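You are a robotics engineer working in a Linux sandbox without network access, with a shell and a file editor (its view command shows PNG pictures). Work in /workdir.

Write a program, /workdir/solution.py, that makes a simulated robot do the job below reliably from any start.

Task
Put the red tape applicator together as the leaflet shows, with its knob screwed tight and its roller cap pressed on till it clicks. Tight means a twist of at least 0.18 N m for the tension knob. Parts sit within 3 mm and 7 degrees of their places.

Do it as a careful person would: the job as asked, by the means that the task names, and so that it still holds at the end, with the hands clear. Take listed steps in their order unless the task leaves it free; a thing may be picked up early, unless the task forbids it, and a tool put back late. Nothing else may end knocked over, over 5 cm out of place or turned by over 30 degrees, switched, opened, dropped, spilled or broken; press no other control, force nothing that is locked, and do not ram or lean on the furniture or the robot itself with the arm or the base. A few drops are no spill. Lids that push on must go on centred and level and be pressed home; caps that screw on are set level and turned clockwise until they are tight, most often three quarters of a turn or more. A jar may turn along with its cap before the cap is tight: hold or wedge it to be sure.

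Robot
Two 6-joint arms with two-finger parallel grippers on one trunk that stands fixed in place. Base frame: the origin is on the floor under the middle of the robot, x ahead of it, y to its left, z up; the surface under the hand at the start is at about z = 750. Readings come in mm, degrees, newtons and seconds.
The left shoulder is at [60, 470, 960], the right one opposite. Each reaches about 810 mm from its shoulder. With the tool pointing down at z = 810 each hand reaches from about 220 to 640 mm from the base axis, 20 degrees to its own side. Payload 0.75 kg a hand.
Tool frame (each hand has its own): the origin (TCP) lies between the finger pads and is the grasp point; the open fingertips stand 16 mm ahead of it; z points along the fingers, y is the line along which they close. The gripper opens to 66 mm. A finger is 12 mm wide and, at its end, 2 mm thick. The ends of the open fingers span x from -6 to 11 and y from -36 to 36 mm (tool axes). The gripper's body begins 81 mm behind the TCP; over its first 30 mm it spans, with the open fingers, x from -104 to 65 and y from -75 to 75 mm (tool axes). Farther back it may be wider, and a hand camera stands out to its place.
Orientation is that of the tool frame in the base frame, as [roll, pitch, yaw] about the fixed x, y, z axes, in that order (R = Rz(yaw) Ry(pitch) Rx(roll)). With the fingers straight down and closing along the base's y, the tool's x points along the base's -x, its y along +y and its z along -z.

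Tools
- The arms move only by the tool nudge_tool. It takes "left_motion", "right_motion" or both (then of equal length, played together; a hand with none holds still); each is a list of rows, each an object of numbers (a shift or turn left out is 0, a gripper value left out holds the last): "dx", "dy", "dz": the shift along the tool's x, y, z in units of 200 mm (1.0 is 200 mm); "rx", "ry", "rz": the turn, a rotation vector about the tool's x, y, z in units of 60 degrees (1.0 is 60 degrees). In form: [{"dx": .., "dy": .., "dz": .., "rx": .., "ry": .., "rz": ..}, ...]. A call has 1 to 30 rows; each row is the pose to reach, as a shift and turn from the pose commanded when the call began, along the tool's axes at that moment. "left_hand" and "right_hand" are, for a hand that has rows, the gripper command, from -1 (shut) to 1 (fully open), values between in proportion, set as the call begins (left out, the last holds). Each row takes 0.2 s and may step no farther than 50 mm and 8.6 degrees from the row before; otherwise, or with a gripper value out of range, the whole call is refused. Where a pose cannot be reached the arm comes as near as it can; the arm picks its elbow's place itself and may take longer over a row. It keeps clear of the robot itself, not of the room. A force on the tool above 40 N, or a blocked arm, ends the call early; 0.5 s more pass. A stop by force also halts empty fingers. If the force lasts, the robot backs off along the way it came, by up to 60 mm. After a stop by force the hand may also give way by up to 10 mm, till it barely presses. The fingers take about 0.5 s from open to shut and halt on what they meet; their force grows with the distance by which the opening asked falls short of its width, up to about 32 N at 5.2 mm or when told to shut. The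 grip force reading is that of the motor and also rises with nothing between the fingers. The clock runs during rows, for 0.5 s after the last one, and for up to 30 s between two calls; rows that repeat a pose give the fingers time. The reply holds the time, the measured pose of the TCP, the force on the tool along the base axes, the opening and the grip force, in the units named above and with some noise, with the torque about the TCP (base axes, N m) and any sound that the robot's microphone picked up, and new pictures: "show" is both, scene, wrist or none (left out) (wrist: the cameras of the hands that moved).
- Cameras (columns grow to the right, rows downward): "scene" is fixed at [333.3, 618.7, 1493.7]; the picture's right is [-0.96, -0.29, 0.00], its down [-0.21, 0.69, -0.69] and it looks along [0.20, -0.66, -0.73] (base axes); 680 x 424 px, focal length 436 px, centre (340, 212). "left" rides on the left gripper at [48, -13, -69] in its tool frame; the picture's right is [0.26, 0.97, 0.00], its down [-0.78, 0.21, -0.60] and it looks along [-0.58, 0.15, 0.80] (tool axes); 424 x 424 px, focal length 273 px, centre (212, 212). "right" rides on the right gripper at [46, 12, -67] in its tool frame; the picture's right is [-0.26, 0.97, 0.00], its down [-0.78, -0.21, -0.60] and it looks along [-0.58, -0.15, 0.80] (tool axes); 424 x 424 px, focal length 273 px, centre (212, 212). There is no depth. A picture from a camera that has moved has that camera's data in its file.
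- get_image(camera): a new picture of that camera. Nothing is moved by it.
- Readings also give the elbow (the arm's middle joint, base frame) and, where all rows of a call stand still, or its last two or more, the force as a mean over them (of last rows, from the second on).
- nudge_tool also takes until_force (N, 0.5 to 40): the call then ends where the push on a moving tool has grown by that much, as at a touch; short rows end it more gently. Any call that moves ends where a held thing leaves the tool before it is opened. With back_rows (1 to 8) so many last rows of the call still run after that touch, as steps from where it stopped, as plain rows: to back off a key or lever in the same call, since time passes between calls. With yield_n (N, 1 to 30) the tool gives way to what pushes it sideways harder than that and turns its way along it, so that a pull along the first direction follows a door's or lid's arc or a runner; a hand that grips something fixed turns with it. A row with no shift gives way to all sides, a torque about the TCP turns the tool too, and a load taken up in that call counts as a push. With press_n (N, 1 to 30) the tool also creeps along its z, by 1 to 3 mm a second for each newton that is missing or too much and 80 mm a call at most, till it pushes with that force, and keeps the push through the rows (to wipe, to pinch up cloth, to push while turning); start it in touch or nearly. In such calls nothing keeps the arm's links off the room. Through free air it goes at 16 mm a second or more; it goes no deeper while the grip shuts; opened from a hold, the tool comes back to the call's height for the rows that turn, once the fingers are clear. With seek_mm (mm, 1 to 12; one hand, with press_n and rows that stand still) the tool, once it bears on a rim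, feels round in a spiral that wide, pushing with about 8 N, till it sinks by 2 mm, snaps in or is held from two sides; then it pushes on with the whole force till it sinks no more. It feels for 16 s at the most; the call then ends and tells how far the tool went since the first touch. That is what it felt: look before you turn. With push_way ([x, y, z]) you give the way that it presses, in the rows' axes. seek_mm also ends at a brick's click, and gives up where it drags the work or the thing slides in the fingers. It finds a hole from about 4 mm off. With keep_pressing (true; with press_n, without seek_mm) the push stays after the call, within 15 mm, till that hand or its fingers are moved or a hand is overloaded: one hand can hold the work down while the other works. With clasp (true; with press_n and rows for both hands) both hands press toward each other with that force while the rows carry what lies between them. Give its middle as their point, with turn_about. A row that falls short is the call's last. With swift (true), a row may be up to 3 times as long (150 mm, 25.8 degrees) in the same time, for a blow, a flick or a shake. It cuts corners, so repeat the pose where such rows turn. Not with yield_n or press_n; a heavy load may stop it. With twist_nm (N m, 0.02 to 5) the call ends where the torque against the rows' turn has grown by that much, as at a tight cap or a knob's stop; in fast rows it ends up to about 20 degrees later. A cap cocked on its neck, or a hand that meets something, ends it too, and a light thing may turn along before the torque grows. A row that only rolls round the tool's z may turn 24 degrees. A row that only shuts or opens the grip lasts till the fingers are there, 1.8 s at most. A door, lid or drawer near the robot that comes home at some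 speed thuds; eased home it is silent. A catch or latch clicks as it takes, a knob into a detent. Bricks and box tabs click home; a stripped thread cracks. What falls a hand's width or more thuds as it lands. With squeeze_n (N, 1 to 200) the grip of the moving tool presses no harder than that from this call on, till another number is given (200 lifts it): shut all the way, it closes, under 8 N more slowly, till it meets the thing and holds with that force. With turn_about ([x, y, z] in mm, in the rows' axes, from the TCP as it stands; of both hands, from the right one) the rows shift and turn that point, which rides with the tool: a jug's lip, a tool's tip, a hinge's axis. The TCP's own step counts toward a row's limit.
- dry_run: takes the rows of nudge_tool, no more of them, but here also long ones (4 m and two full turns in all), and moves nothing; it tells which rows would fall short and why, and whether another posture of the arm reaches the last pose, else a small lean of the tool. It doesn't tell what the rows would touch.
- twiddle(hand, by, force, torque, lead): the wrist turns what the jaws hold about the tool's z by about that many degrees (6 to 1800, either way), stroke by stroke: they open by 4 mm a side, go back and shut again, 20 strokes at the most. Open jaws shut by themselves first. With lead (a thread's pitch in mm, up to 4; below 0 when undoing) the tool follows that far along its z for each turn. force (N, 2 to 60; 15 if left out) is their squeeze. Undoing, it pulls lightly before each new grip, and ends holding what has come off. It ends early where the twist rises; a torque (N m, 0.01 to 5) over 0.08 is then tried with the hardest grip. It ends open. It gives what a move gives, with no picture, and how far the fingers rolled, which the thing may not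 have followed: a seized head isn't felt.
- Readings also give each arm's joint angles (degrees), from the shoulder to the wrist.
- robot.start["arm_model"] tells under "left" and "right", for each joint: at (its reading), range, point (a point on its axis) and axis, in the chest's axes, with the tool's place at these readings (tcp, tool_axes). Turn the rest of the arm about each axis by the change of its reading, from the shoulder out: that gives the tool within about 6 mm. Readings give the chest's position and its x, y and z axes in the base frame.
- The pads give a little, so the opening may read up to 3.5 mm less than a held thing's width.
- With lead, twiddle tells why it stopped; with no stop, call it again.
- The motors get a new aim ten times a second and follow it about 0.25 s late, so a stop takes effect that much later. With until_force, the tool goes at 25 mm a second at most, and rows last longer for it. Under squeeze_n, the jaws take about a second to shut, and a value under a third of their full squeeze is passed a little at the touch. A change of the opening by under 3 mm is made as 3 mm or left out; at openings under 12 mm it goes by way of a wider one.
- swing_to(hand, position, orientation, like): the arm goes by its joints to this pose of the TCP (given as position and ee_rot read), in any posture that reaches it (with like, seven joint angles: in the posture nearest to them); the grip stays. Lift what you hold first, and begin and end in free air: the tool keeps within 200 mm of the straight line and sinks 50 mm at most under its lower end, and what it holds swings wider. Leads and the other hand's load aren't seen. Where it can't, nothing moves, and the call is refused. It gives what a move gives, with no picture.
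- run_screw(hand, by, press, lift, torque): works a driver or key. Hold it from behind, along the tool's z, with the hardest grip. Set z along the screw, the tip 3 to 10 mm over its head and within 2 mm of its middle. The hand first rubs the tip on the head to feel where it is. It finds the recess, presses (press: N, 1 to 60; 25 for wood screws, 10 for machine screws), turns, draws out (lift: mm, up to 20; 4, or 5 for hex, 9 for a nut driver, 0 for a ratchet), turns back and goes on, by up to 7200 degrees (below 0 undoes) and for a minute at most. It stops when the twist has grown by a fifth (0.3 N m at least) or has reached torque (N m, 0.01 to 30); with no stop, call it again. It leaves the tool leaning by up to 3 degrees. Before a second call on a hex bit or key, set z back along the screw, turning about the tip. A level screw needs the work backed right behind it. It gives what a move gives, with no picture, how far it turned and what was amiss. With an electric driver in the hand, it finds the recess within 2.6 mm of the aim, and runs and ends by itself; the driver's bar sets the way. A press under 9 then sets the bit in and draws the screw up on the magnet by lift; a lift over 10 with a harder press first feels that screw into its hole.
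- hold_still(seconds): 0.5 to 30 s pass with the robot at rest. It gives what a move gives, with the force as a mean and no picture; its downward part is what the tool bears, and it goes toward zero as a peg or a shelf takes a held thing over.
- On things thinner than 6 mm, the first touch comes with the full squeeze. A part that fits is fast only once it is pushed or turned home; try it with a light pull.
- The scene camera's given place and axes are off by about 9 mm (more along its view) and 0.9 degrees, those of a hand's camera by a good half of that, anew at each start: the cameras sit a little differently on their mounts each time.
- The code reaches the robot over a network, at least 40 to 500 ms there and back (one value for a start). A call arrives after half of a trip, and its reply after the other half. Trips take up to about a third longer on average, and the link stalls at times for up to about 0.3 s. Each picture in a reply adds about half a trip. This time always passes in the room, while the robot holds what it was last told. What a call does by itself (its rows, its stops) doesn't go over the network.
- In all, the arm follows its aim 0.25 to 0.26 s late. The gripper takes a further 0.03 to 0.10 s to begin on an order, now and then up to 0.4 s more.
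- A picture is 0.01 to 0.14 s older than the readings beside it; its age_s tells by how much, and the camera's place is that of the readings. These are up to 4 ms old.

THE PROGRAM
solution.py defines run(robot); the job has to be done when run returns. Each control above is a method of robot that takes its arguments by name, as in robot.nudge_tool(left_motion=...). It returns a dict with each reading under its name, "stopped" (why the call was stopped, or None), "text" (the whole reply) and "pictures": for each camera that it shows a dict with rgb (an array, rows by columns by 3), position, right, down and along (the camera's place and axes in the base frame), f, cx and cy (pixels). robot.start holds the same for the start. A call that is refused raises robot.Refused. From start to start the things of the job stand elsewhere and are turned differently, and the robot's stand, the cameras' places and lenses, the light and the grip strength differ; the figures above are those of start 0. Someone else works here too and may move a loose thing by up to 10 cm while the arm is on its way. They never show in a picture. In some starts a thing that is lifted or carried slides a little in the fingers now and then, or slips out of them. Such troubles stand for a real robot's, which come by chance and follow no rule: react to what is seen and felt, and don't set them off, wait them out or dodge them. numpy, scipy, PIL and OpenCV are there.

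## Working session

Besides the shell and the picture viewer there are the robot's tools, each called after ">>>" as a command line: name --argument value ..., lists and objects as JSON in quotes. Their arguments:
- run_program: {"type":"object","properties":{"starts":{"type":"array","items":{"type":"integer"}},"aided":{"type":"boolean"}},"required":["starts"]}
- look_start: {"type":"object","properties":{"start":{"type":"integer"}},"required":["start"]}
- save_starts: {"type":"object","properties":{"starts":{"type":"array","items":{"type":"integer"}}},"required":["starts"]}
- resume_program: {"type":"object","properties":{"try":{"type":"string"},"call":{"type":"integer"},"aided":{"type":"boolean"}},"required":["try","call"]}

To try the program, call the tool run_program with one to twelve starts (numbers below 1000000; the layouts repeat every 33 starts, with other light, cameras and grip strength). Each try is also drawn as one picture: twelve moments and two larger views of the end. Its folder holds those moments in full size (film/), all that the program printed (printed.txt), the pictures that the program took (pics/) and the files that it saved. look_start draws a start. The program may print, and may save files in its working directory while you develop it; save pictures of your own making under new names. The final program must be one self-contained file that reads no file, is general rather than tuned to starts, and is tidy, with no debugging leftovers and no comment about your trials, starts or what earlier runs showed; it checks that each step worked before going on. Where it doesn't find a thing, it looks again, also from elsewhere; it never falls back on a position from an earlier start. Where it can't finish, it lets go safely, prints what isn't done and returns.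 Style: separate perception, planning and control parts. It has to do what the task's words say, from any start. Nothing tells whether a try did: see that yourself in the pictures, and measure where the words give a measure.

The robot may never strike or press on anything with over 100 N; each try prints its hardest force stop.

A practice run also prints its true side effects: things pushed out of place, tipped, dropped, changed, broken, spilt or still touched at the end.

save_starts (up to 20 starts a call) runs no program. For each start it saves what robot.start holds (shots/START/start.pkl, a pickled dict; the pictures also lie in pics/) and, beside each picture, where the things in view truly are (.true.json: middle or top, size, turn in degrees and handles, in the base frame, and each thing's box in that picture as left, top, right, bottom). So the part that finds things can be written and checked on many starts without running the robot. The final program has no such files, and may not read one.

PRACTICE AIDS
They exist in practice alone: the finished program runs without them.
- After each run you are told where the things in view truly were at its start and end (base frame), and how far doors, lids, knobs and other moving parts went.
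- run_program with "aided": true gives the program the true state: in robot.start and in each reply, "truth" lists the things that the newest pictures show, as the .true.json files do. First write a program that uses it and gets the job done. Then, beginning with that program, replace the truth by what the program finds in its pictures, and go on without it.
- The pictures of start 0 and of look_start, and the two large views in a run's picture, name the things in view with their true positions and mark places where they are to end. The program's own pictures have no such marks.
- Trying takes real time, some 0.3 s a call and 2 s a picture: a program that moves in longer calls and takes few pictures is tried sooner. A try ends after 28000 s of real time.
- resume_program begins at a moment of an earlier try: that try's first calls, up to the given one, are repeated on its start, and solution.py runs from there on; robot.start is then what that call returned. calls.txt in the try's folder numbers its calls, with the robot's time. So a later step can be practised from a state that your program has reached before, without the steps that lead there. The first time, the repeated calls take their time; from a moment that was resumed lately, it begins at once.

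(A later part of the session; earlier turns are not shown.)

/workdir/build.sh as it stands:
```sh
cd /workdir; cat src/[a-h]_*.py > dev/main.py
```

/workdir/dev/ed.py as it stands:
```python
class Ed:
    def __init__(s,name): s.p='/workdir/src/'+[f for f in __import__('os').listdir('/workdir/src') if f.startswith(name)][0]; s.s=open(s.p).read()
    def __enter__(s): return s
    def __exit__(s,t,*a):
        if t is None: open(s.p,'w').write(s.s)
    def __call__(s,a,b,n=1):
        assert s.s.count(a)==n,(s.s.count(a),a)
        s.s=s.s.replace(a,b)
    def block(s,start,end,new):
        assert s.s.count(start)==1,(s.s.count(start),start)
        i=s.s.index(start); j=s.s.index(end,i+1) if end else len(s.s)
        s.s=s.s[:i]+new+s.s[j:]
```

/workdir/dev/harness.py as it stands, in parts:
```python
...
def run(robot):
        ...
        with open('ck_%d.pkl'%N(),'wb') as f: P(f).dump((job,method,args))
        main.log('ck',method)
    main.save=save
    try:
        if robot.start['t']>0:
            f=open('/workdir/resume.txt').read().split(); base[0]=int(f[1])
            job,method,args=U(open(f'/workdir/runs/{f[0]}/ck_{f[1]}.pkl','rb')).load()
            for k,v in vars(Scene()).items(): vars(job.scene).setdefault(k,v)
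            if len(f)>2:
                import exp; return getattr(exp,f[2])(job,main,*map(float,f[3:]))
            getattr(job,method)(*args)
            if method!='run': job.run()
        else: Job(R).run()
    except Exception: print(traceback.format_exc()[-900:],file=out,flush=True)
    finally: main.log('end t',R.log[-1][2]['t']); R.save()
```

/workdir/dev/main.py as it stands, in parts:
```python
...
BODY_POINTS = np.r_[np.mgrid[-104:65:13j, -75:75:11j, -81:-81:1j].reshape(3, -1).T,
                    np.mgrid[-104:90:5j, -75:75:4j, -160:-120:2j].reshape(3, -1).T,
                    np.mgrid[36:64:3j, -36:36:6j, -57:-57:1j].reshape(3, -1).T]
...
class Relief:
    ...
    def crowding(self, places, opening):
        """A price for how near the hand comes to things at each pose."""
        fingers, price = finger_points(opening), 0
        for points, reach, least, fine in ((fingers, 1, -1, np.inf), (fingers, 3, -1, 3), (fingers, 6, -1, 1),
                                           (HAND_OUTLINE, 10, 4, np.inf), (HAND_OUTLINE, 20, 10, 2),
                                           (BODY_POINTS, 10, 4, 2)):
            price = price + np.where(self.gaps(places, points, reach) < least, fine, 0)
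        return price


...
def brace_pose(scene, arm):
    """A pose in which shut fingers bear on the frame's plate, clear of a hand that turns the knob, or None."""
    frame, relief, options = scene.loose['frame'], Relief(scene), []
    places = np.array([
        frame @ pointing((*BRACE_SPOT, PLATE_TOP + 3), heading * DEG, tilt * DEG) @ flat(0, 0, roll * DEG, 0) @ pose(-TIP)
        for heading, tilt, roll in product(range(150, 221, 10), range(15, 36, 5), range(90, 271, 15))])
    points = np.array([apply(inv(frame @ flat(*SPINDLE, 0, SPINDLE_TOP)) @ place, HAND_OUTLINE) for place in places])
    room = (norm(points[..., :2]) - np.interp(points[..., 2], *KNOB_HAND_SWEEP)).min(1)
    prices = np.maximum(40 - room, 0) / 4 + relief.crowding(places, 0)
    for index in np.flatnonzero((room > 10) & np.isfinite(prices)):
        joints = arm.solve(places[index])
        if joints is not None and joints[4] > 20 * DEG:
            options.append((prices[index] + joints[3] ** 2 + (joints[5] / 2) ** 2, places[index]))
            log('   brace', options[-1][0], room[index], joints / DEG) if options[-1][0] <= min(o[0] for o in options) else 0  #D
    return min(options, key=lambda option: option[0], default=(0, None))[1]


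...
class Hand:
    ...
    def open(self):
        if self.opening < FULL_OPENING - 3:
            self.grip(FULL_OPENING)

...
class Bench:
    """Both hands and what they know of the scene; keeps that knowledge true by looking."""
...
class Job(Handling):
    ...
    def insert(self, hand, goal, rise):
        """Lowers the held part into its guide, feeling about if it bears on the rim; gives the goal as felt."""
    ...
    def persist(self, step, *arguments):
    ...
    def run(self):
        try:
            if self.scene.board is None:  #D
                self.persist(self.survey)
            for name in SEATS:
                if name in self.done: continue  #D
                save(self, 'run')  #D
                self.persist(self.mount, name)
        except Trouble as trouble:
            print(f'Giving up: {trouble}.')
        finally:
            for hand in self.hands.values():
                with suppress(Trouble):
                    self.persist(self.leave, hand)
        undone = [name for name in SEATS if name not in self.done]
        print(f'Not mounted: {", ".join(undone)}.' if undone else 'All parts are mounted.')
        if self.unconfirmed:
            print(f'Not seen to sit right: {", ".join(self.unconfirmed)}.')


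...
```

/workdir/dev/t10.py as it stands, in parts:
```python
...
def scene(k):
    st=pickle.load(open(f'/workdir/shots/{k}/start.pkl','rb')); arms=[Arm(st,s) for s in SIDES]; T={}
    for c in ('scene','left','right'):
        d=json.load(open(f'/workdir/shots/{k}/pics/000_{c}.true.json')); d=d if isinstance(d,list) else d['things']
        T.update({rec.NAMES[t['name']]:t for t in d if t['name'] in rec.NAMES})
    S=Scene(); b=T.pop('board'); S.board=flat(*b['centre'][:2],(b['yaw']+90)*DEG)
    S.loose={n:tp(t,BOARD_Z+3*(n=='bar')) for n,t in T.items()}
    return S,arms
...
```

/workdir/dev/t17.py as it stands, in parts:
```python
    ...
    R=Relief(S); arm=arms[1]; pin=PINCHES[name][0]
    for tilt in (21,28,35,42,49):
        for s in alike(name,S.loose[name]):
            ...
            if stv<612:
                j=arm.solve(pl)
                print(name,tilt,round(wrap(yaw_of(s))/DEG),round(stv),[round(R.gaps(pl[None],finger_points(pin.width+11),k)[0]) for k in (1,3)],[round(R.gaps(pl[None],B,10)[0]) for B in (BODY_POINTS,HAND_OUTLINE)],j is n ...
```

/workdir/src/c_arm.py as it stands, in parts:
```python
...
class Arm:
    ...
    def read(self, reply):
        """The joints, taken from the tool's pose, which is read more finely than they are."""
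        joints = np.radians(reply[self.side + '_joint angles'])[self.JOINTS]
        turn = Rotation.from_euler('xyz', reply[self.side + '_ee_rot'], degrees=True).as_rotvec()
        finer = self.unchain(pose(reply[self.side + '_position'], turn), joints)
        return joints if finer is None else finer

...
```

```bash
cd /workdir && python3 - <<'E'
import sys; sys.path.insert(0,'dev')
from ed import Ed
with Ed('e') as r:
    r("(BODY_POINTS, 10, 4, 2)","(BODY_POINTS, 10, 4, 1)")
    r("np.maximum(40 - room, 0) / 4","np.maximum(40 - room, 0) / 3")
with Ed('g') as r:
    r("""            if self.scene.board is None:  #D
                self.persist(self.survey)
""","""            self.persist(self.survey)
""")
s=open('dev/harness.py').read()
s=s.replace("            if len(f)>2:","            main.Bench.survey=lambda s:None\n            if len(f)>2:")
open('dev/harness.py','w').write(s); open('solution.py','w').write(s)
E
sh build.sh; cd dev; sed -i 's/for tilt in (21,28,35,42,49)/for tilt in (32,35,38,40,42)/; s/(28,.grip.,8),(14,.cap.,6))/(14,"cap",6),)/; s/j=arm.solve(pl)/j=arm.solve(pl,np.radians([35,60,55,-20,30,30]))/; s/stv<612/stv<605/' t17.py; OMP_NUM_THREADS=1 python3 t17.py
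```

```text
cap 32 11 599 [3, 3] [-28, 15] False
cap 32 21 592 [3, 3] [-28, -28] [ 36.  68.  36. -11.  46.  20.]
cap 32 31 589 [3, 3] [-28, -28] [34. 66. 39. -2. 43.  4.]
cap 32 41 590 [3, 3] [-28, -28] [ 32.  67.  38.   7.  44. -13.]
cap 32 51 595 [3, 3] [-28, -28] [ 30.  69.  33.  15.  48. -28.]
cap 32 61 603 [3, 3] [-28, -28] False
cap 35 1 601 [3, 3] [-5, 8] False
cap 35 11 590 [3, 3] [-32, 10] [ 38.  67.  38. -21.  45.  38.]
cap 35 21 583 [3, 3] [-32, -33] [ 36.  65.  43. -13.  39.  23.]
cap 35 31 580 [3, 3] [-32, -33] [34. 64. 45. -3. 36.  5.]
cap 35 41 581 [3, 3] [-32, -33] [ 32.  64.  44.   9.  37. -15.]
cap 35 51 586 [3, 3] [-32, -33] [ 30.  66.  41.  18.  42. -31.]
cap 35 61 595 [3, 3] [-32, -33] False
cap 38 1 594 [3, 3] [-1, 4] False
cap 38 11 582 [3, 3] [-37, 5] [ 38.  65.  43. -26.  40.  43.]
cap 38 21 574 [3, 3] [-37, -38] [ 36.  63.  48. -17.  33.  26.]
cap 38 31 571 [3, 3] [-37, -38] [34. 62. 50. -4. 30.  5.]
cap 38 41 572 [3, 3] [-37, -38] [ 32.  62.  50.  11.  31. -17.]
cap 38 51 578 [3, 3] [-37, -38] [ 30.  64.  46.  22.  36. -36.]
cap 38 61 588 [3, 3] [-37, -38] [ 28.  67.  39.  29.  44. -49.]
cap 38 71 602 [3, 3] [-19, 4] False
cap 40 1 590 [3, 3] [-4, 2] [ 40.  69.  38. -34.  46.  57.]
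cap 40 11 577 [3, 3] [-40, 2] [ 38.  64.  47. -30.  36.  46.]
cap 40 21 569 [3, 3] [-40, -41] [ 36.  62.  51. -20.  29.  29.]
cap 40 31 565 [3, 3] [-40, -41] [34. 61. 53. -4. 26.  6.]
cap 40 41 566 [3, 3] [-40, -41] [ 32.  61.  53.  13.  27. -19.]
cap 40 51 573 [3, 3] [-40, -41] [ 29.  63.  49.  26.  33. -39.]
cap 40 61 583 [3, 3] [-40, -41] [ 27.  66.  43.  33.  41. -53.]
cap 40 71 598 [3, 3] [-22, 2] False
cap 42 -9 603 [3, 3] [2, -1] False
cap 42 1 586 [3, 3] [-7, -1] [ 41.  67.  41. -38.  44.  61.]
cap 42 11 572 [3, 3] [-43, -1] [ 39.  63.  49. -34.  34.  51.]
cap 42 21 564 [3, 3] [-43, -44] [ 36.  61.  54. -24.  26.  33.]
cap 42 31 560 [3, 3] [-43, -44] [34. 60. 56. -5. 22.  7.]
cap 42 41 561 [3, 3] [-43, -44] [ 31.  60.  55.  16.  24. -22.]
cap 42 51 568 [3, 3] [-43, -44] [ 29.  62.  52.  30.  30. -44.]
cap 42 61 579 [3, 3] [-43, -44] [ 27.  65.  45.  37.  39. -57.]
cap 42 71 594 [3, 3] [-26, -1] False
```

```bash
cd /workdir && sed -i 's/^TILTS = .*/TILTS = (0, 7, 14, 21, 28, 33, 37, 41, 45, 49)/' src/e_planning.py && sh build.sh && cd dev && OMP_NUM_THREADS=1 python3 t8.py 14
```

```text
14 [390  10] -105 -19 in7 RI:l0/2 fr:l28/4 B:9/29 ca:r37/10 ba:r14/4
```

>>> run_program --starts '[6,7,8,9,10,11,12,14]' --aided true

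```text
start 6: the program ran to its end; ended at 950 s after 476 calls; force stops 0; side effects: none; picture: runs/026_start6/film.png
truly, at the start (base frame, mm): applicator frame middle [564.0, 107.0, 799.0], turned 159.0 degrees; brake ring middle [339.0, 347.0, 762.0], turned -152.0 degrees; tape hub middle [463.0, 270.0, 784.0], turned 3.0 degrees; parcel tape middle [451.0, 402.0, 782.0], turned -15.0 degrees; pressure collar middle [569.0, 346.0, 762.0], turned -43.0 degrees; press roller middle [395.0, -98.0, 785.0], turned -82.0 degrees; tear bar middle [514.0, -132.0, 792.0], turned -91.0 degrees; palm grip middle [427.0, -157.0, 779.0], turned 36.0 degrees; tension knob middle [403.0, 86.0, 766.0], turned 24.0 degrees; roller cap middle [354.0, -52.0, 765.0], turned -154.0 degrees; slotted holder middle [515.0, -132.0, 768.0], turned -91.0 degrees; applicator board middle [461.0, 104.0, 754.0], turned -91.0 degrees
truly, at the end (base frame, mm): applicator frame middle [359.0, -17.0, 799.0], turned -124.0 degrees; tape hub middle [365.0, 11.0, 795.0], turned -35.0 degrees; parcel tape middle [365.0, 10.0, 796.0], turned -70.0 degrees; pressure collar middle [365.0, 11.0, 826.0], turned -99.0 degrees; press roller middle [335.0, -69.0, 788.0], turned -125.0 degrees; palm grip middle [412.0, -26.0, 801.0], turned 56.0 degrees; tension knob middle [364.0, 11.0, 838.0], turned 36.0 degrees; marker pen middle [605.0, 575.0, 759.0], turned 7.0 degrees; slotted holder middle [516.0, -132.0, 768.0], turned -91.0 degrees; applicator board middle [461.0, 104.0, 754.0], turned -91.0 degrees
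truly, parts that move: flat cup carton first short base flap turns from 90 (shut) to 0 (open) degrees: 0.1 at the start, 0.1 to 0.1 on the way, 0.1 at the end; used tissue carton first short base flap turns from 90 (shut) to 0 (open) degrees: -8.8 at the start, -8.8 to -8.8 on the way, -8.8 at the end; flat cup carton second long base flap turns from 90 (shut) to 0 (open) degrees: 0 at the start, 0 to 0 on the way, 0 at the end; flat biscuit carton first short base flap turns from 90 (shut) to 0 (open) degrees: 0.1 at the start, 0.1 to 0.1 on the way, 0.1 at the end; flat sock carton second long base flap turns from 90 (shut) to 0 (open) degrees: -0 at the start, -0 to -0 on the way, -0 at the end; flat biscuit carton second long base flap turns from 90 (shut) to 0 (open) degrees: 0 at the start, 0 to 0 on the way, 0 at the end; used tissue carton second long base flap turns from 90 (shut) to 0 (open) degrees: -0 at the start, -0 to -0 on the way, -0 at the end; used tissue carton first long base flap turns from 90 (shut) to 0 (open) degrees: -9.8 at the start, -9.8 to -9.8 on the way, -9.8 at the end
All parts are mounted.

start 7: the program ran to its end; ended at 1086 s after 501 calls; force stops 0; side effects: none; picture: runs/026_start7/film.png
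truly, at the start (base frame, mm): applicator frame middle [467.0, -15.0, 799.0], turned 100.0 degrees; brake ring middle [377.0, 126.0, 762.0], turned 45.0 degrees; tape hub middle [552.0, 159.0, 784.0], turned -17.0 degrees; parcel tape middle [373.0, 280.0, 782.0], turned -133.0 degrees; pressure collar middle [303.0, 111.0, 762.0], turned 65.0 degrees; press roller middle [351.0, -325.0, 785.0], turned 117.0 degrees; tear bar middle [465.0, -263.0, 792.0], turned -91.0 degrees; palm grip middle [300.0, -141.0, 779.0], turned 130.0 degrees; tension knob middle [318.0, -6.0, 766.0], turned 112.0 degrees; roller cap middle [456.0, -332.0, 765.0], turned -4.0 degrees; applicator board middle [410.0, -27.0, 754.0], turned -91.0 degrees; slotted holder middle [466.0, -263.0, 768.0], turned -91.0 degrees; applicator leaflet middle [743.0, 168.0, 883.0], turned -83.0 degrees
truly, at the end (base frame, mm): applicator frame middle [432.0, 5.0, 799.0], turned -92.0 degrees; tape hub middle [421.0, 31.0, 795.0], turned -7.0 degrees; parcel tape middle [421.0, 31.0, 796.0], turned -156.0 degrees; press roller middle [440.0, -53.0, 788.0], turned 145.0 degrees; tear bar middle [472.0, -67.0, 791.0], turned -92.0 degrees; palm grip middle [483.0, 24.0, 801.0], turned 88.0 degrees; tension knob middle [422.0, 32.0, 838.0], turned 155.0 degrees; roller cap middle [441.0, -52.0, 822.0], turned 19.0 degrees; slotted holder middle [466.0, -263.0, 768.0], turned -91.0 degrees; marker pen middle [555.0, 475.0, 759.0], turned 7.0 degrees; new tape roll middle [555.0, 565.0, 774.0], turned -90.0 degrees
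truly, parts that move: flat cup carton first short base flap turns from 90 (shut) to 0 (open) degrees: 0.1 at the start, 0.1 to 0.1 on the way, 0.1 at the end; used tissue carton first short base flap turns from 90 (shut) to 0 (open) degrees: -8.8 at the start, -8.8 to -8.8 on the way, -8.8 at the end; flat biscuit carton first short base flap turns from 90 (shut) to 0 (open) degrees: 0.1 at the start, 0.1 to 0.1 on the way, 0.1 at the end; used tissue carton second long base flap turns from 90 (shut) to 0 (open) degrees: -0 at the start, -0 to -0 on the way, -0 at the end; flat cup carton second long base flap turns from 90 (shut) to 0 (open) degrees: 0 at the start, 0 to 0 on the way, 0 at the end; used tissue carton first long base flap turns from 90 (shut) to 0 (open) degrees: -9.8 at the start, -9.8 to -9.8 on the way, -9.8 at the end; flat sock carton first long base flap turns from 90 (shut) to 0 (open) degrees: 0 at the start, 0 to 0 on the way, 0 at the end; flat biscuit carton first long base flap turns from 90 (shut) to 0 (open) degrees: 0 at the start, 0 to 0 on the way, 0 at the end
Setback: the frame is not where it was.
Setback: the frame is not where it was.
All parts are mounted.

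start 8: the program ran to its end; ended at 1063 s after 471 calls; force stops 0; side effects: none; picture: runs/026_start8/film.png
truly, at the start (base frame, mm): applicator frame middle [617.0, -57.0, 799.0], turned 61.0 degrees; brake ring middle [450.0, 44.0, 762.0], turned -47.0 degrees; tape hub middle [459.0, -49.0, 784.0], turned 113.0 degrees; parcel tape middle [419.0, 192.0, 782.0], turned -127.0 degrees; pressure collar middle [544.0, 197.0, 762.0], turned -37.0 degrees; press roller middle [615.0, -381.0, 785.0], turned 128.0 degrees; tear bar middle [563.0, -305.0, 792.0], turned -90.0 degrees; palm grip middle [459.0, -235.0, 779.0], turned -102.0 degrees; tension knob middle [377.0, 83.0, 766.0], turned -69.0 degrees; roller cap middle [531.0, -234.0, 765.0], turned 80.0 degrees; slotted holder middle [565.0, -305.0, 768.0], turned -90.0 degrees; applicator board middle [505.0, -70.0, 754.0], turned -90.0 degrees
truly, at the end (base frame, mm): applicator frame middle [398.0, -11.0, 799.0], turned -122.0 degrees; tape hub middle [401.0, 17.0, 795.0], turned 58.0 degrees; parcel tape middle [401.0, 18.0, 796.0], turned -151.0 degrees; pressure collar middle [401.0, 16.0, 826.0], turned -77.0 degrees; press roller middle [359.0, -414.0, 768.0], turned 100.0 degrees; tear bar middle [564.0, -305.0, 792.0], turned -90.0 degrees; palm grip middle [459.0, -235.0, 779.0], turned -102.0 degrees; tension knob middle [402.0, 16.0, 838.0], turned -91.0 degrees; roller cap middle [531.0, -234.0, 765.0], turned 80.0 degrees; slotted holder middle [565.0, -305.0, 768.0], turned -90.0 degrees
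truly, parts that move: flat cup carton first short base flap turns from 90 (shut) to 0 (open) degrees: 0.1 at the start, 0.1 to 0.1 on the way, 0.1 at the end; used tissue carton first short base flap turns from 90 (shut) to 0 (open) degrees: -8.8 at the start, -8.8 to -8.8 on the way, -8.8 at the end; flat biscuit carton first short base flap turns from 90 (shut) to 0 (open) degrees: 0.1 at the start, 0.1 to 0.1 on the way, 0.1 at the end; flat cup carton second long base flap turns from 90 (shut) to 0 (open) degrees: 0 at the start, 0 to 0 on the way, 0 at the end; flat sock carton second long base flap turns from 90 (shut) to 0 (open) degrees: -0 at the start, -0 to -0 on the way, -0 at the end; flat biscuit carton second long base flap turns from 90 (shut) to 0 (open) degrees: 0 at the start, 0 to 0 on the way, 0 at the end; top desk drawers desk drawer slides from 0 (shut) to 335 (open) mm: 0 at the start, 0 to 0 on the way, 0 at the end; flat tea carton second long base flap turns from 90 (shut) to 0 (open) degrees: -0 at the start, -0 to -0 on the way, -0 at the end
Setback: the frame is not where it was.
Setback: the frame is not where it was.
Setback: the frame is not where it was.
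Setback: the roller does not go down.
Setback: the frame is not where it was.
Setback: the frame is not where it was.
Setback: the frame is not where it was.
Setback: the frame is not where it was.
Giving up: too many setbacks.
Not mounted: roller, cap, bar, grip.

start 9: the program ran to its end; ended at 1056 s after 449 calls; force stops 0; side effects: none; picture: runs/026_start9/film.png
truly, at the start (base frame, mm): applicator frame middle [446.0, 74.0, 799.0], turned -90.0 degrees; brake ring middle [277.0, 219.0, 762.0], turned -153.0 degrees; tape hub middle [523.0, 249.0, 784.0], turned -69.0 degrees; parcel tape middle [345.0, 343.0, 782.0], turned 158.0 degrees; pressure collar middle [320.0, 128.0, 762.0], turned -54.0 degrees; press roller middle [415.0, -47.0, 785.0], turned -167.0 degrees; tear bar middle [463.0, -155.0, 792.0], turned -90.0 degrees; palm grip middle [397.0, -228.0, 779.0], turned 12.0 degrees; tension knob middle [333.0, 67.0, 766.0], turned -161.0 degrees; roller cap middle [330.0, -113.0, 765.0], turned -103.0 degrees; slotted holder middle [465.0, -155.0, 768.0], turned -90.0 degrees; applicator board middle [405.0, 80.0, 754.0], turned -90.0 degrees
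truly, at the end (base frame, mm): applicator frame middle [333.0, 2.0, 799.0], turned -95.0 degrees; tape hub middle [324.0, 28.0, 795.0], turned -95.0 degrees; parcel tape middle [323.0, 27.0, 796.0], turned 133.0 degrees; pressure collar middle [324.0, 28.0, 826.0], turned -39.0 degrees; press roller middle [339.0, -56.0, 788.0], turned -132.0 degrees; tear bar middle [369.0, -71.0, 791.0], turned -95.0 degrees; palm grip middle [385.0, 20.0, 801.0], turned 85.0 degrees; tension knob middle [324.0, 29.0, 838.0], turned 153.0 degrees; roller cap middle [339.0, -56.0, 822.0], turned -98.0 degrees; marker pen middle [555.0, 575.0, 759.0], turned 7.0 degrees; new tape roll middle [555.0, 665.0, 774.0], turned -90.0 degrees; applicator board middle [406.0, 80.0, 754.0], turned -90.0 degrees
truly, parts that move: flat cup carton first short base flap turns from 90 (shut) to 0 (open) degrees: 0.1 at the start, 0.1 to 0.1 on the way, 0.1 at the end; used tissue carton first short base flap turns from 90 (shut) to 0 (open) degrees: -8.8 at the start, -8.8 to -8.8 on the way, -8.8 at the end; flat biscuit carton first short base flap turns from 90 (shut) to 0 (open) degrees: 0.1 at the start, 0.1 to 0.1 on the way, 0.1 at the end; flat cup carton second long base flap turns from 90 (shut) to 0 (open) degrees: 0 at the start, 0 to 0 on the way, 0 at the end; flat sock carton second long base flap turns from 90 (shut) to 0 (open) degrees: -0 at the start, -0 to -0 on the way, -0 at the end; used tissue carton second long base flap turns from 90 (shut) to 0 (open) degrees: -0 at the start, -0 to -0 on the way, -0 at the end; flat biscuit carton second long base flap turns from 90 (shut) to 0 (open) degrees: 0 at the start, 0 to 0 on the way, 0 at the end; used tissue carton first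 long base flap turns from 90 (shut) to 0 (open) degrees: -9.8 at the start, -9.8 to -9.8 on the way, -9.8 at the end
All parts are mounted.

start 10: the program ran to its end; ended at 982 s after 457 calls; force stops 0; side effects: none; picture: runs/026_start10/film.png
truly, at the start (base frame, mm): applicator frame middle [418.0, 52.0, 799.0], turned 85.0 degrees; brake ring middle [283.0, 237.0, 762.0], turned 81.0 degrees; tape hub middle [503.0, 233.0, 784.0], turned -76.0 degrees; parcel tape middle [294.0, 411.0, 782.0], turned -49.0 degrees; pressure collar middle [342.0, 224.0, 762.0], turned 47.0 degrees; press roller middle [503.0, -107.0, 785.0], turned 27.0 degrees; tear bar middle [426.0, -185.0, 792.0], turned -90.0 degrees; palm grip middle [312.0, -138.0, 779.0], turned -141.0 degrees; tension knob middle [323.0, 78.0, 766.0], turned 149.0 degrees; roller cap middle [311.0, -244.0, 765.0], turned 110.0 degrees; applicator board middle [368.0, 50.0, 754.0], turned -90.0 degrees; slotted holder middle [428.0, -185.0, 768.0], turned -90.0 degrees; applicator leaflet middle [674.0, 215.0, 883.0], turned -90.0 degrees; flat cup carton first short base flap middle [714.0, -171.0, 786.0], turned to 0.1 degrees (shut 90.0, open 0.0); used tissue carton first short base flap middle [742.0, -157.0, 818.0], turned to -8.8 degrees (shut 90.0, open 0.0)
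truly, at the end (base frame, mm): applicator frame middle [419.0, 21.0, 799.0], turned -138.0 degrees; tape hub middle [431.0, 47.0, 795.0], turned -138.0 degrees; parcel tape middle [430.0, 47.0, 796.0], turned -95.0 degrees; press roller middle [384.0, -25.0, 788.0], turned 39.0 degrees; tear bar middle [394.0, -57.0, 791.0], turned -138.0 degrees; palm grip middle [469.0, -3.0, 801.0], turned -138.0 degrees; tension knob middle [431.0, 46.0, 838.0], turned 79.0 degrees; roller cap middle [384.0, -25.0, 822.0], turned 121.0 degrees; slotted holder middle [427.0, -185.0, 768.0], turned -90.0 degrees; marker pen middle [505.0, 575.0, 759.0], turned 7.0 degrees; new tape roll middle [505.0, 665.0, 774.0], turned -90.0 degrees
truly, parts that move: flat cup carton first short base flap turns from 90 (shut) to 0 (open) degrees: 0.1 at the start, 0.1 to 0.1 on the way, 0.1 at the end; used tissue carton first short base flap turns from 90 (shut) to 0 (open) degrees: -8.8 at the start, -8.8 to -8.8 on the way, -8.8 at the end; flat biscuit carton first short base flap turns from 90 (shut) to 0 (open) degrees: 0.1 at the start, 0.1 to 0.1 on the way, 0.1 at the end; flat sock carton first short base flap turns from 90 (shut) to 0 (open) degrees: 0 at the start, 0 to 0 on the way, 0 at the end; used tissue carton second long base flap turns from 90 (shut) to 0 (open) degrees: -0 at the start, -0 to -0 on the way, -0 at the end; flat cup carton second long base flap turns from 90 (shut) to 0 (open) degrees: 0 at the start, 0 to 0 on the way, 0 at the end; flat sock carton second long base flap turns from 90 (shut) to 0 (open) degrees: -0 at the start, -0 to -0 on the way, -0 at the end; used tissue carton first long base flap turns from 90 (shut) to 0 (open) degrees: -9.8 at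 the start, -9.8 to -9.8 on the way, -9.8 at the end
All parts are mounted.

start 11: the program ran to its end; ended at 391 s after 161 calls; force stops 0; side effects: none; picture: runs/026_start11/film.png
truly, at the start (base frame, mm): applicator frame middle [481.0, -22.0, 799.0], turned -4.0 degrees; brake ring middle [494.0, 98.0, 762.0], turned 30.0 degrees; tape hub middle [335.0, 251.0, 784.0], turned -2.0 degrees; parcel tape middle [352.0, 386.0, 782.0], turned -61.0 degrees; pressure collar middle [484.0, 313.0, 762.0], turned -116.0 degrees; press roller middle [508.0, -134.0, 785.0], turned -7.0 degrees; palm grip middle [347.0, -176.0, 779.0], turned 8.0 degrees; tension knob middle [347.0, 82.0, 766.0], turned -151.0 degrees; roller cap middle [287.0, -135.0, 765.0], turned -19.0 degrees; applicator board middle [405.0, 30.0, 754.0], turned -90.0 degrees; slotted holder middle [465.0, -205.0, 768.0], turned -90.0 degrees
truly, at the end (base frame, mm): applicator frame middle [325.0, -38.0, 799.0], turned -89.0 degrees; brake ring middle [494.0, 97.0, 762.0], turned 32.0 degrees; tape hub middle [335.0, 251.0, 784.0], turned -2.0 degrees; parcel tape middle [352.0, 386.0, 782.0], turned -61.0 degrees; pressure collar middle [484.0, 313.0, 762.0], turned -116.0 degrees; press roller middle [508.0, -134.0, 785.0], turned -7.0 degrees; tear bar middle [464.0, -205.0, 792.0], turned -90.0 degrees; palm grip middle [348.0, -177.0, 779.0], turned 9.0 degrees; tension knob middle [347.0, 82.0, 766.0], turned -151.0 degrees; roller cap middle [283.0, -159.0, 765.0], turned -39.0 degrees; slotted holder middle [465.0, -205.0, 768.0], turned -90.0 degrees; marker pen middle [555.0, 525.0, 759.0], turned 7.0 degrees; new tape roll middle [555.0,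 615.0, 774.0], turned -90.0 degrees
truly, parts that move: flat cup carton first short base flap turns from 90 (shut) to 0 (open) degrees: 0.1 at the start, 0.1 to 0.1 on the way, 0.1 at the end; used tissue carton first short base flap turns from 90 (shut) to 0 (open) degrees: -8.8 at the start, -8.8 to -8.8 on the way, -8.8 at the end; flat biscuit carton first short base flap turns from 90 (shut) to 0 (open) degrees: 0.1 at the start, 0.1 to 0.1 on the way, 0.1 at the end; flat cup carton second long base flap turns from 90 (shut) to 0 (open) degrees: 0 at the start, 0 to 0 on the way, 0 at the end; used tissue carton second long base flap turns from 90 (shut) to 0 (open) degrees: -0 at the start, -0 to -0 on the way, -0 at the end; used tissue carton first long base flap turns from 90 (shut) to 0 (open) degrees: -9.8 at the start, -9.8 to -9.8 on the way, -9.8 at the end; flat sock carton first long base flap turns from 90 (shut) to 0 (open) degrees: 0 at the start, 0 to 0 on the way, 0 at the end; flat biscuit carton first long base flap turns from 90 (shut) to 0 (open) degrees: 0 at the start, 0 to 0 on the way, 0 at the end
Setback: the ring is not between the fingers.
Setback: the ring is not between the fingers.
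Setback: the ring is not between the fingers.
Setback: the ring is not between the fingers.
Setback: the ring is not between the fingers.
Giving up: too many setbacks.
Not mounted: ring, hub, tape, collar, knob, roller, cap, bar, grip.

start 12: the program ran to its end; ended at 1145 s after 531 calls; force stops 0; side effects: none; picture: runs/026_start12/film.png
truly, at the start (base frame, mm): applicator frame middle [558.0, 52.0, 799.0], turned 87.0 degrees; brake ring middle [463.0, 102.0, 762.0], turned -58.0 degrees; tape hub middle [558.0, 216.0, 784.0], turned -90.0 degrees; parcel tape middle [432.0, 297.0, 782.0], turned 99.0 degrees; pressure collar middle [638.0, 255.0, 762.0], turned 132.0 degrees; press roller middle [644.0, -103.0, 785.0], turned 144.0 degrees; tear bar middle [568.0, -189.0, 792.0], turned -90.0 degrees; palm grip middle [584.0, -275.0, 779.0], turned 4.0 degrees; tension knob middle [448.0, 41.0, 766.0], turned -167.0 degrees; roller cap middle [487.0, -180.0, 765.0], turned -87.0 degrees; slotted holder middle [570.0, -189.0, 768.0], turned -90.0 degrees; applicator board middle [511.0, 46.0, 754.0], turned -90.0 degrees
truly, at the end (base frame, mm): applicator frame middle [405.0, 4.0, 799.0], turned -130.0 degrees; tape hub middle [413.0, 30.0, 795.0], turned -130.0 degrees; parcel tape middle [413.0, 30.0, 796.0], turned 49.0 degrees; pressure collar middle [413.0, 30.0, 826.0], turned 90.0 degrees; press roller middle [376.0, -47.0, 788.0], turned -175.0 degrees; tear bar middle [392.0, -78.0, 791.0], turned -130.0 degrees; palm grip middle [457.0, -11.0, 801.0], turned 50.0 degrees; tension knob middle [413.0, 31.0, 838.0], turned 179.0 degrees; roller cap middle [376.0, -47.0, 822.0], turned -68.0 degrees; slotted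 holder middle [570.0, -189.0, 768.0], turned -91.0 degrees
truly, parts that move: flat cup carton first short base flap turns from 90 (shut) to 0 (open) degrees: 0.1 at the start, 0.1 to 0.1 on the way, 0.1 at the end; flat cup carton second long base flap turns from 90 (shut) to 0 (open) degrees: 0 at the start, 0 to 0 on the way, 0 at the end; flat sock carton second long base flap turns from 90 (shut) to 0 (open) degrees: -0 at the start, -0 to -0 on the way, -0 at the end; used tissue carton first short base flap turns from 90 (shut) to 0 (open) degrees: -8.8 at the start, -8.8 to -8.8 on the way, -8.8 at the end; flat sock carton first long base flap turns from 90 (shut) to 0 (open) degrees: 0 at the start, 0 to 0 on the way, 0 at the end; flat biscuit carton first long base flap turns from 90 (shut) to 0 (open) degrees: 0 at the start, 0 to 0 on the way, 0 at the end; used tissue carton first long base flap turns from 90 (shut) to 0 (open) degrees: -9.8 at the start, -9.8 to -9.8 on the way, -9.8 at the end; flat cup carton first long base flap turns from 90 (shut) to 0 (open) degrees: 0 at the start, 0 to 0 on the way, 0 at the end
Setback: the frame is not where it was.
All parts are mounted.

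start 14: the program ran to its end; ended at 1045 s after 419 calls; force stops 0; side effects: none; picture: runs/026_start14/film.png
truly, at the start (base frame, mm): applicator frame middle [620.0, 103.0, 799.0], turned -29.0 degrees; brake ring middle [455.0, 58.0, 762.0], turned 98.0 degrees; tape hub middle [512.0, 254.0, 784.0], turned -82.0 degrees; parcel tape middle [447.0, 443.0, 782.0], turned -13.0 degrees; pressure collar middle [541.0, 403.0, 762.0], turned -89.0 degrees; press roller middle [411.0, -150.0, 785.0], turned -150.0 degrees; tear bar middle [563.0, -155.0, 792.0], turned -90.0 degrees; palm grip middle [495.0, -41.0, 779.0], turned -79.0 degrees; tension knob middle [378.0, 295.0, 766.0], turned -86.0 degrees; roller cap middle [642.0, -87.0, 765.0], turned 151.0 degrees; applicator board middle [505.0, 80.0, 754.0], turned -90.0 degrees; slotted holder middle [565.0, -155.0, 768.0], turned -90.0 degrees; marker pen middle [655.0, 575.0, 759.0], turned 7.0 degrees
truly, at the end (base frame, mm): applicator frame middle [554.0, 376.0, 799.0], turned -55.0 degrees; tape hub middle [530.0, 392.0, 795.0], turned -55.0 degrees; parcel tape middle [530.0, 392.0, 796.0], turned -8.0 degrees; pressure collar middle [530.0, 391.0, 826.0], turned -79.0 degrees; tear bar middle [564.0, -155.0, 792.0], turned -90.0 degrees; palm grip middle [495.0, -41.0, 779.0], turned -79.0 degrees; tension knob middle [530.0, 391.0, 845.0], turned -52.0 degrees; roller cap middle [642.0, -87.0, 765.0], turned 151.0 degrees
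truly, parts that move: flat cup carton second long base flap turns from 90 (shut) to 0 (open) degrees: 0 at the start, 0 to 0 on the way, 0 at the end; flat cup carton first short base flap turns from 90 (shut) to 0 (open) degrees: 0.1 at the start, 0.1 to 0.1 on the way, 0.1 at the end; flat sock carton second long base flap turns from 90 (shut) to 0 (open) degrees: -0 at the start, -0 to -0 on the way, -0 at the end; flat biscuit carton second long base flap turns from 90 (shut) to 0 (open) degrees: 0 at the start, 0 to 0 on the way, 0 at the end; flat sock carton first long base flap turns from 90 (shut) to 0 (open) degrees: 0 at the start, 0 to 0 on the way, 0 at the end; flat biscuit carton first long base flap turns from 90 (shut) to 0 (open) degrees: 0 at the start, 0 to 0 on the way, 0 at the end; used tissue carton first long base flap turns from 90 (shut) to 0 (open) degrees: -9.8 at the start, -9.8 to -9.8 on the way, -9.8 at the end; flat cup carton first long base flap turns from 90 (shut) to 0 (open) degrees: 0 at the start, 0 to 0 on the way, 0 at the end
Setback: the ring is not between the fingers.
Setback: the ring is not between the fingers.
Setback: the ring is not between the fingers.
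Setback: the ring is not between the fingers.
Setback: the knob does not go in.
Setback: the frame is not where it was.
Setback: the frame is not to be seen.
Setback: the frame is not to be seen.
Setback: the frame is not to be seen.
Giving up: too many setbacks.
Setback: the knob is not between the fingers.
Not mounted: knob, roller, cap, bar, grip.
```

```bash
cd /workdir && python3 dev/sum.py 026
```

```text
== 026_start10 457 end t 982.20
   199 knob knoL0 feel 1 0.40 [-0.5 -0.3 0.9 0.3 0.2 17.4] 134 0.90 0.87 ['314 stopped: stopped in row 17 (left hand): the torque grew by the amount ']
   ok ring:fraL0,?fra,L0 | hub:L0 | tape:L0,?tap,L0 | collar:L0 | roller:R7 | cap:R0,<snap> f3 | bar:R0 | grip:R21
== 026_start11 161 end t 390.90
   46 ring capR0 fraR7 ?fra rinL0 feel 0   ['106 SETBACK the ring is not between the fingers']
   108 ring ?rin rinL0 feel 0   ['118 SETBACK the ring is not between the fingers']
   120 ring ?rin rinL0 feel 0   ['132 SETBACK the ring is not between the fingers']
   134 ring ?rin rinL0 feel 0   ['146 SETBACK the ring is not between the fingers']
   148 ring ?rin rinL0 feel 0   ['158 SETBACK the ring is not between the fingers']
   ok 
== 026_start12 531 end t 1144.90
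   184 tape tapL0 feel 0   ['195 SETBACK the frame is not where it was']
   247 knob knoL0 feel 1 0.39 [0.2 -0.1 0.5 0.1 0.0 16.0] 135 0.92 0.87 ['372 stopped: stopped in row 15 (left hand): the torque grew by the amount ']
   ok ring:knoL7,fraL37,fraR7,?fra,L7 f3 | hub:L0 | tape:?fra | collar:L14 f3 | roller:R33 | cap:R0,<snap> | bar:R7 f15 | grip:R14
== 026_start14 419 end t 1045.50
   44 ring rinL0 fraL28 ?fra rinL7 feel 0   ['105 SETBACK the ring is not between the fingers']
   107 ring ?rin rinL7 feel 0   ['117 SETBACK the ring is not between the fingers']
   119 ring ?rin rinL7 feel 0   ['132 SETBACK the ring is not between the fingers']
   134 ring ?rin rinL7 feel 0   ['144 SETBACK the ring is not between the fingers']
   254 knob knoL0 feel 22   ['302 SETBACK the knob does not go in']
   307 knob  feel 0   ['311 SETBACK the frame is not where it was']
   312 knob ?fra ?fra ?fra ?fra ?fra ?fra ?fra ?fra ?fra ?fra ?fra feel 0   ['347 SETBACK the frame is not to be seen']
   347 knob ?fra ?fra ?fra ?fra ?fra ?fra ?fra ?fra ?fra ?fra ?fra feel 0   ['381 SETBACK the frame is not to be seen']
   381 knob ?fra ?fra ?fra ?fra ?fra ?fra ?fra ?fra ?fra ?fra ?fra feel 0   ['415 SETBACK the frame is not to be seen', '416 SETBACK the knob is not between the fingers']
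   ok ring:?rin,L7 | hub:L0 | tape:L0 | collar:L0
== 026_start6 476 end t 950.20
   216 knob knoL0 feel 1 0.35 [0.5 0.4 0.6 0.5 -0.6 20.1] 131 0.93 0.87 ['333 stopped: stopped in row 16 (left hand): the torque grew by the amount ']
   ok ring:capR0,fraL7,?fra,L0 | hub:L0 | tape:L0 | collar:L0 | roller:R0 | cap:R0,<snap> | bar:R7 | grip:R0
== 026_start7 501 end t 1086.50
   217 knob knoL0 feel 1 0.44 [-0.3 0.7 1.0 1.0 -0.6 7.3] 140 0.90 0.83 ['339 stopped: stopped in row 16 (left hand): the torque grew by the amount ']
   391 cap capR0 feel 0   ['405 SETBACK the frame is not where it was']
   432 bar barR0 feel 0   ['445 SETBACK the frame is not where it was']
   ok ring:fraR14,fraL14,?fra,L0 | hub:L7 | tape:L0 | collar:L0 | roller:R0 | cap:?fra,<snap> | bar:?fra | grip:L28
== 026_start8 471 end t 1063.40
   209 tape tapL0 feel 0   ['221 SETBACK the frame is not where it was']
   221 tape ?fra ?fra feel 0   ['231 SETBACK the frame is not where it was']
   231 tape ?fra feel 0   ['235 SETBACK the frame is not where it was']
   284 knob knoL0 feel 1 0.40 [0.0 -0.2 1.1 0.8 -0.6 14.9] 134 0.91 0.81 ['396 stopped: stopped in row 20 (left hand): the torque grew by the amount ']
   420 roller rolR0 feel 4   ['450 SETBACK the roller does not go down']
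   451 roller  feel 0   ['453 SETBACK the frame is not where it was']
   453 roller  feel 0   ['455 SETBACK the frame is not where it was']
   455 roller ?fra feel 0   ['459 SETBACK the frame is not where it was']
   459 roller ?fra feel 0   ['463 SETBACK the frame is not where it was']
   ok ring:L7,hubR7,knoL0,fraR33,fraL14,?fra,L7 | hub:R14 | tape:?fra | collar:L0
== 026_start9 449 end t 1055.80
   202 knob knoL0 feel 1 0.41 [-0.3 0.6 0.6 0.4 0.0 7.4] 133 0.93 0.85 ['312 stopped: stopped in row 18 (left hand): the torque grew by the amount ']
   ok ring:knoL0,fraL0,?fra,L0 | hub:L0 | tape:L0 | collar:L0 | roller:R0 | cap:R0,<snap> | bar:R0 | grip:R7
```

```bash
cd /workdir && ls && wc -l src/*.py && cat build.sh && cat dev/o.sh && cat dev/harness.py
```

```text
build.sh
dev
pics
resume.txt
runs
shots
solution.py
src
start0
v
  147 src/a_geometry.py
  152 src/b_things.py
  125 src/c_arm.py
  459 src/d_perception.py
  310 src/e_planning.py
  156 src/f_control.py
  515 src/g_job.py
 1864 total
cd /workdir; cat src/[a-h]_*.py > dev/main.py
#!/bin/sh
# usage: o.sh run [pattern to keep out]
for d in "$@"; do echo "== $d"; grep -v "settle\|ck \|gripped\|  cal" /workdir/runs/$d/out.txt | cut -c1-190; done
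import sys, os, traceback; sys.path.insert(0,'/workdir/dev')
import main; from main import *; from rec import *; del run
np.set_printoptions(precision=1,suppress=True,linewidth=200)
def fmt(a):
    if isinstance(a,(float,np.floating)): return '%.2f'%a
    if isinstance(a,(tuple,list)): return '('+' '.join(map(fmt,a))+')'
    if isinstance(a,dict): return ' '.join(f'{k}={fmt(v)}' for k,v in a.items())
    if isinstance(a,np.ndarray) and a.ndim==1: return '['+' '.join('%.1f'%x for x in a)+']'
    return str(a)
def run(robot):
    R=Rec(robot); out=open('out.txt','w'); base=[0]
    N=lambda: len(R.log)-1+base[0]
    main.log=lambda *a: print(N(),*map(fmt,a),file=out,flush=True)
    def truth(n):
        t=R.truth.get(n); return t and 'T[%.0f %.0f %.0f y%.0f t%.0f]'%(*t['centre'][:2],t['foot_top_z'][0],t['yaw'],t['tilt'])
    main.truth=truth
    def keep(f):
        import load; cv2.imwrite('fit_%03d_%s.jpg'%(N(),f.name),load.show(f,212,2,1.3))
    main.keep=keep
    class P(pickle.Pickler):
        def persistent_id(s,o): return 'R' if o is R else None
    class U(pickle.Unpickler):
        def persistent_load(s,i): return R
    def save(job,method,*args):
        with open('ck_%d.pkl'%N(),'wb') as f: P(f).dump((job,method,args))
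        main.log('ck',method)
    main.save=save
    try:
        if robot.start['t']>0:
            f=open('/workdir/resume.txt').read().split(); base[0]=int(f[1])
            job,method,args=U(open(f'/workdir/runs/{f[0]}/ck_{f[1]}.pkl','rb')).load()
            for k,v in vars(Scene()).items(): vars(job.scene).setdefault(k,v)
            main.Bench.survey=lambda s:None
            if len(f)>2:
                import exp; return getattr(exp,f[2])(job,main,*map(float,f[3:]))
            getattr(job,method)(*args)
            if method!='run': job.run()
        else: Job(R).run()
    except Exception: print(traceback.format_exc()[-900:],file=out,flush=True)
    finally: main.log('end t',R.log[-1][2]['t']); R.save()
```

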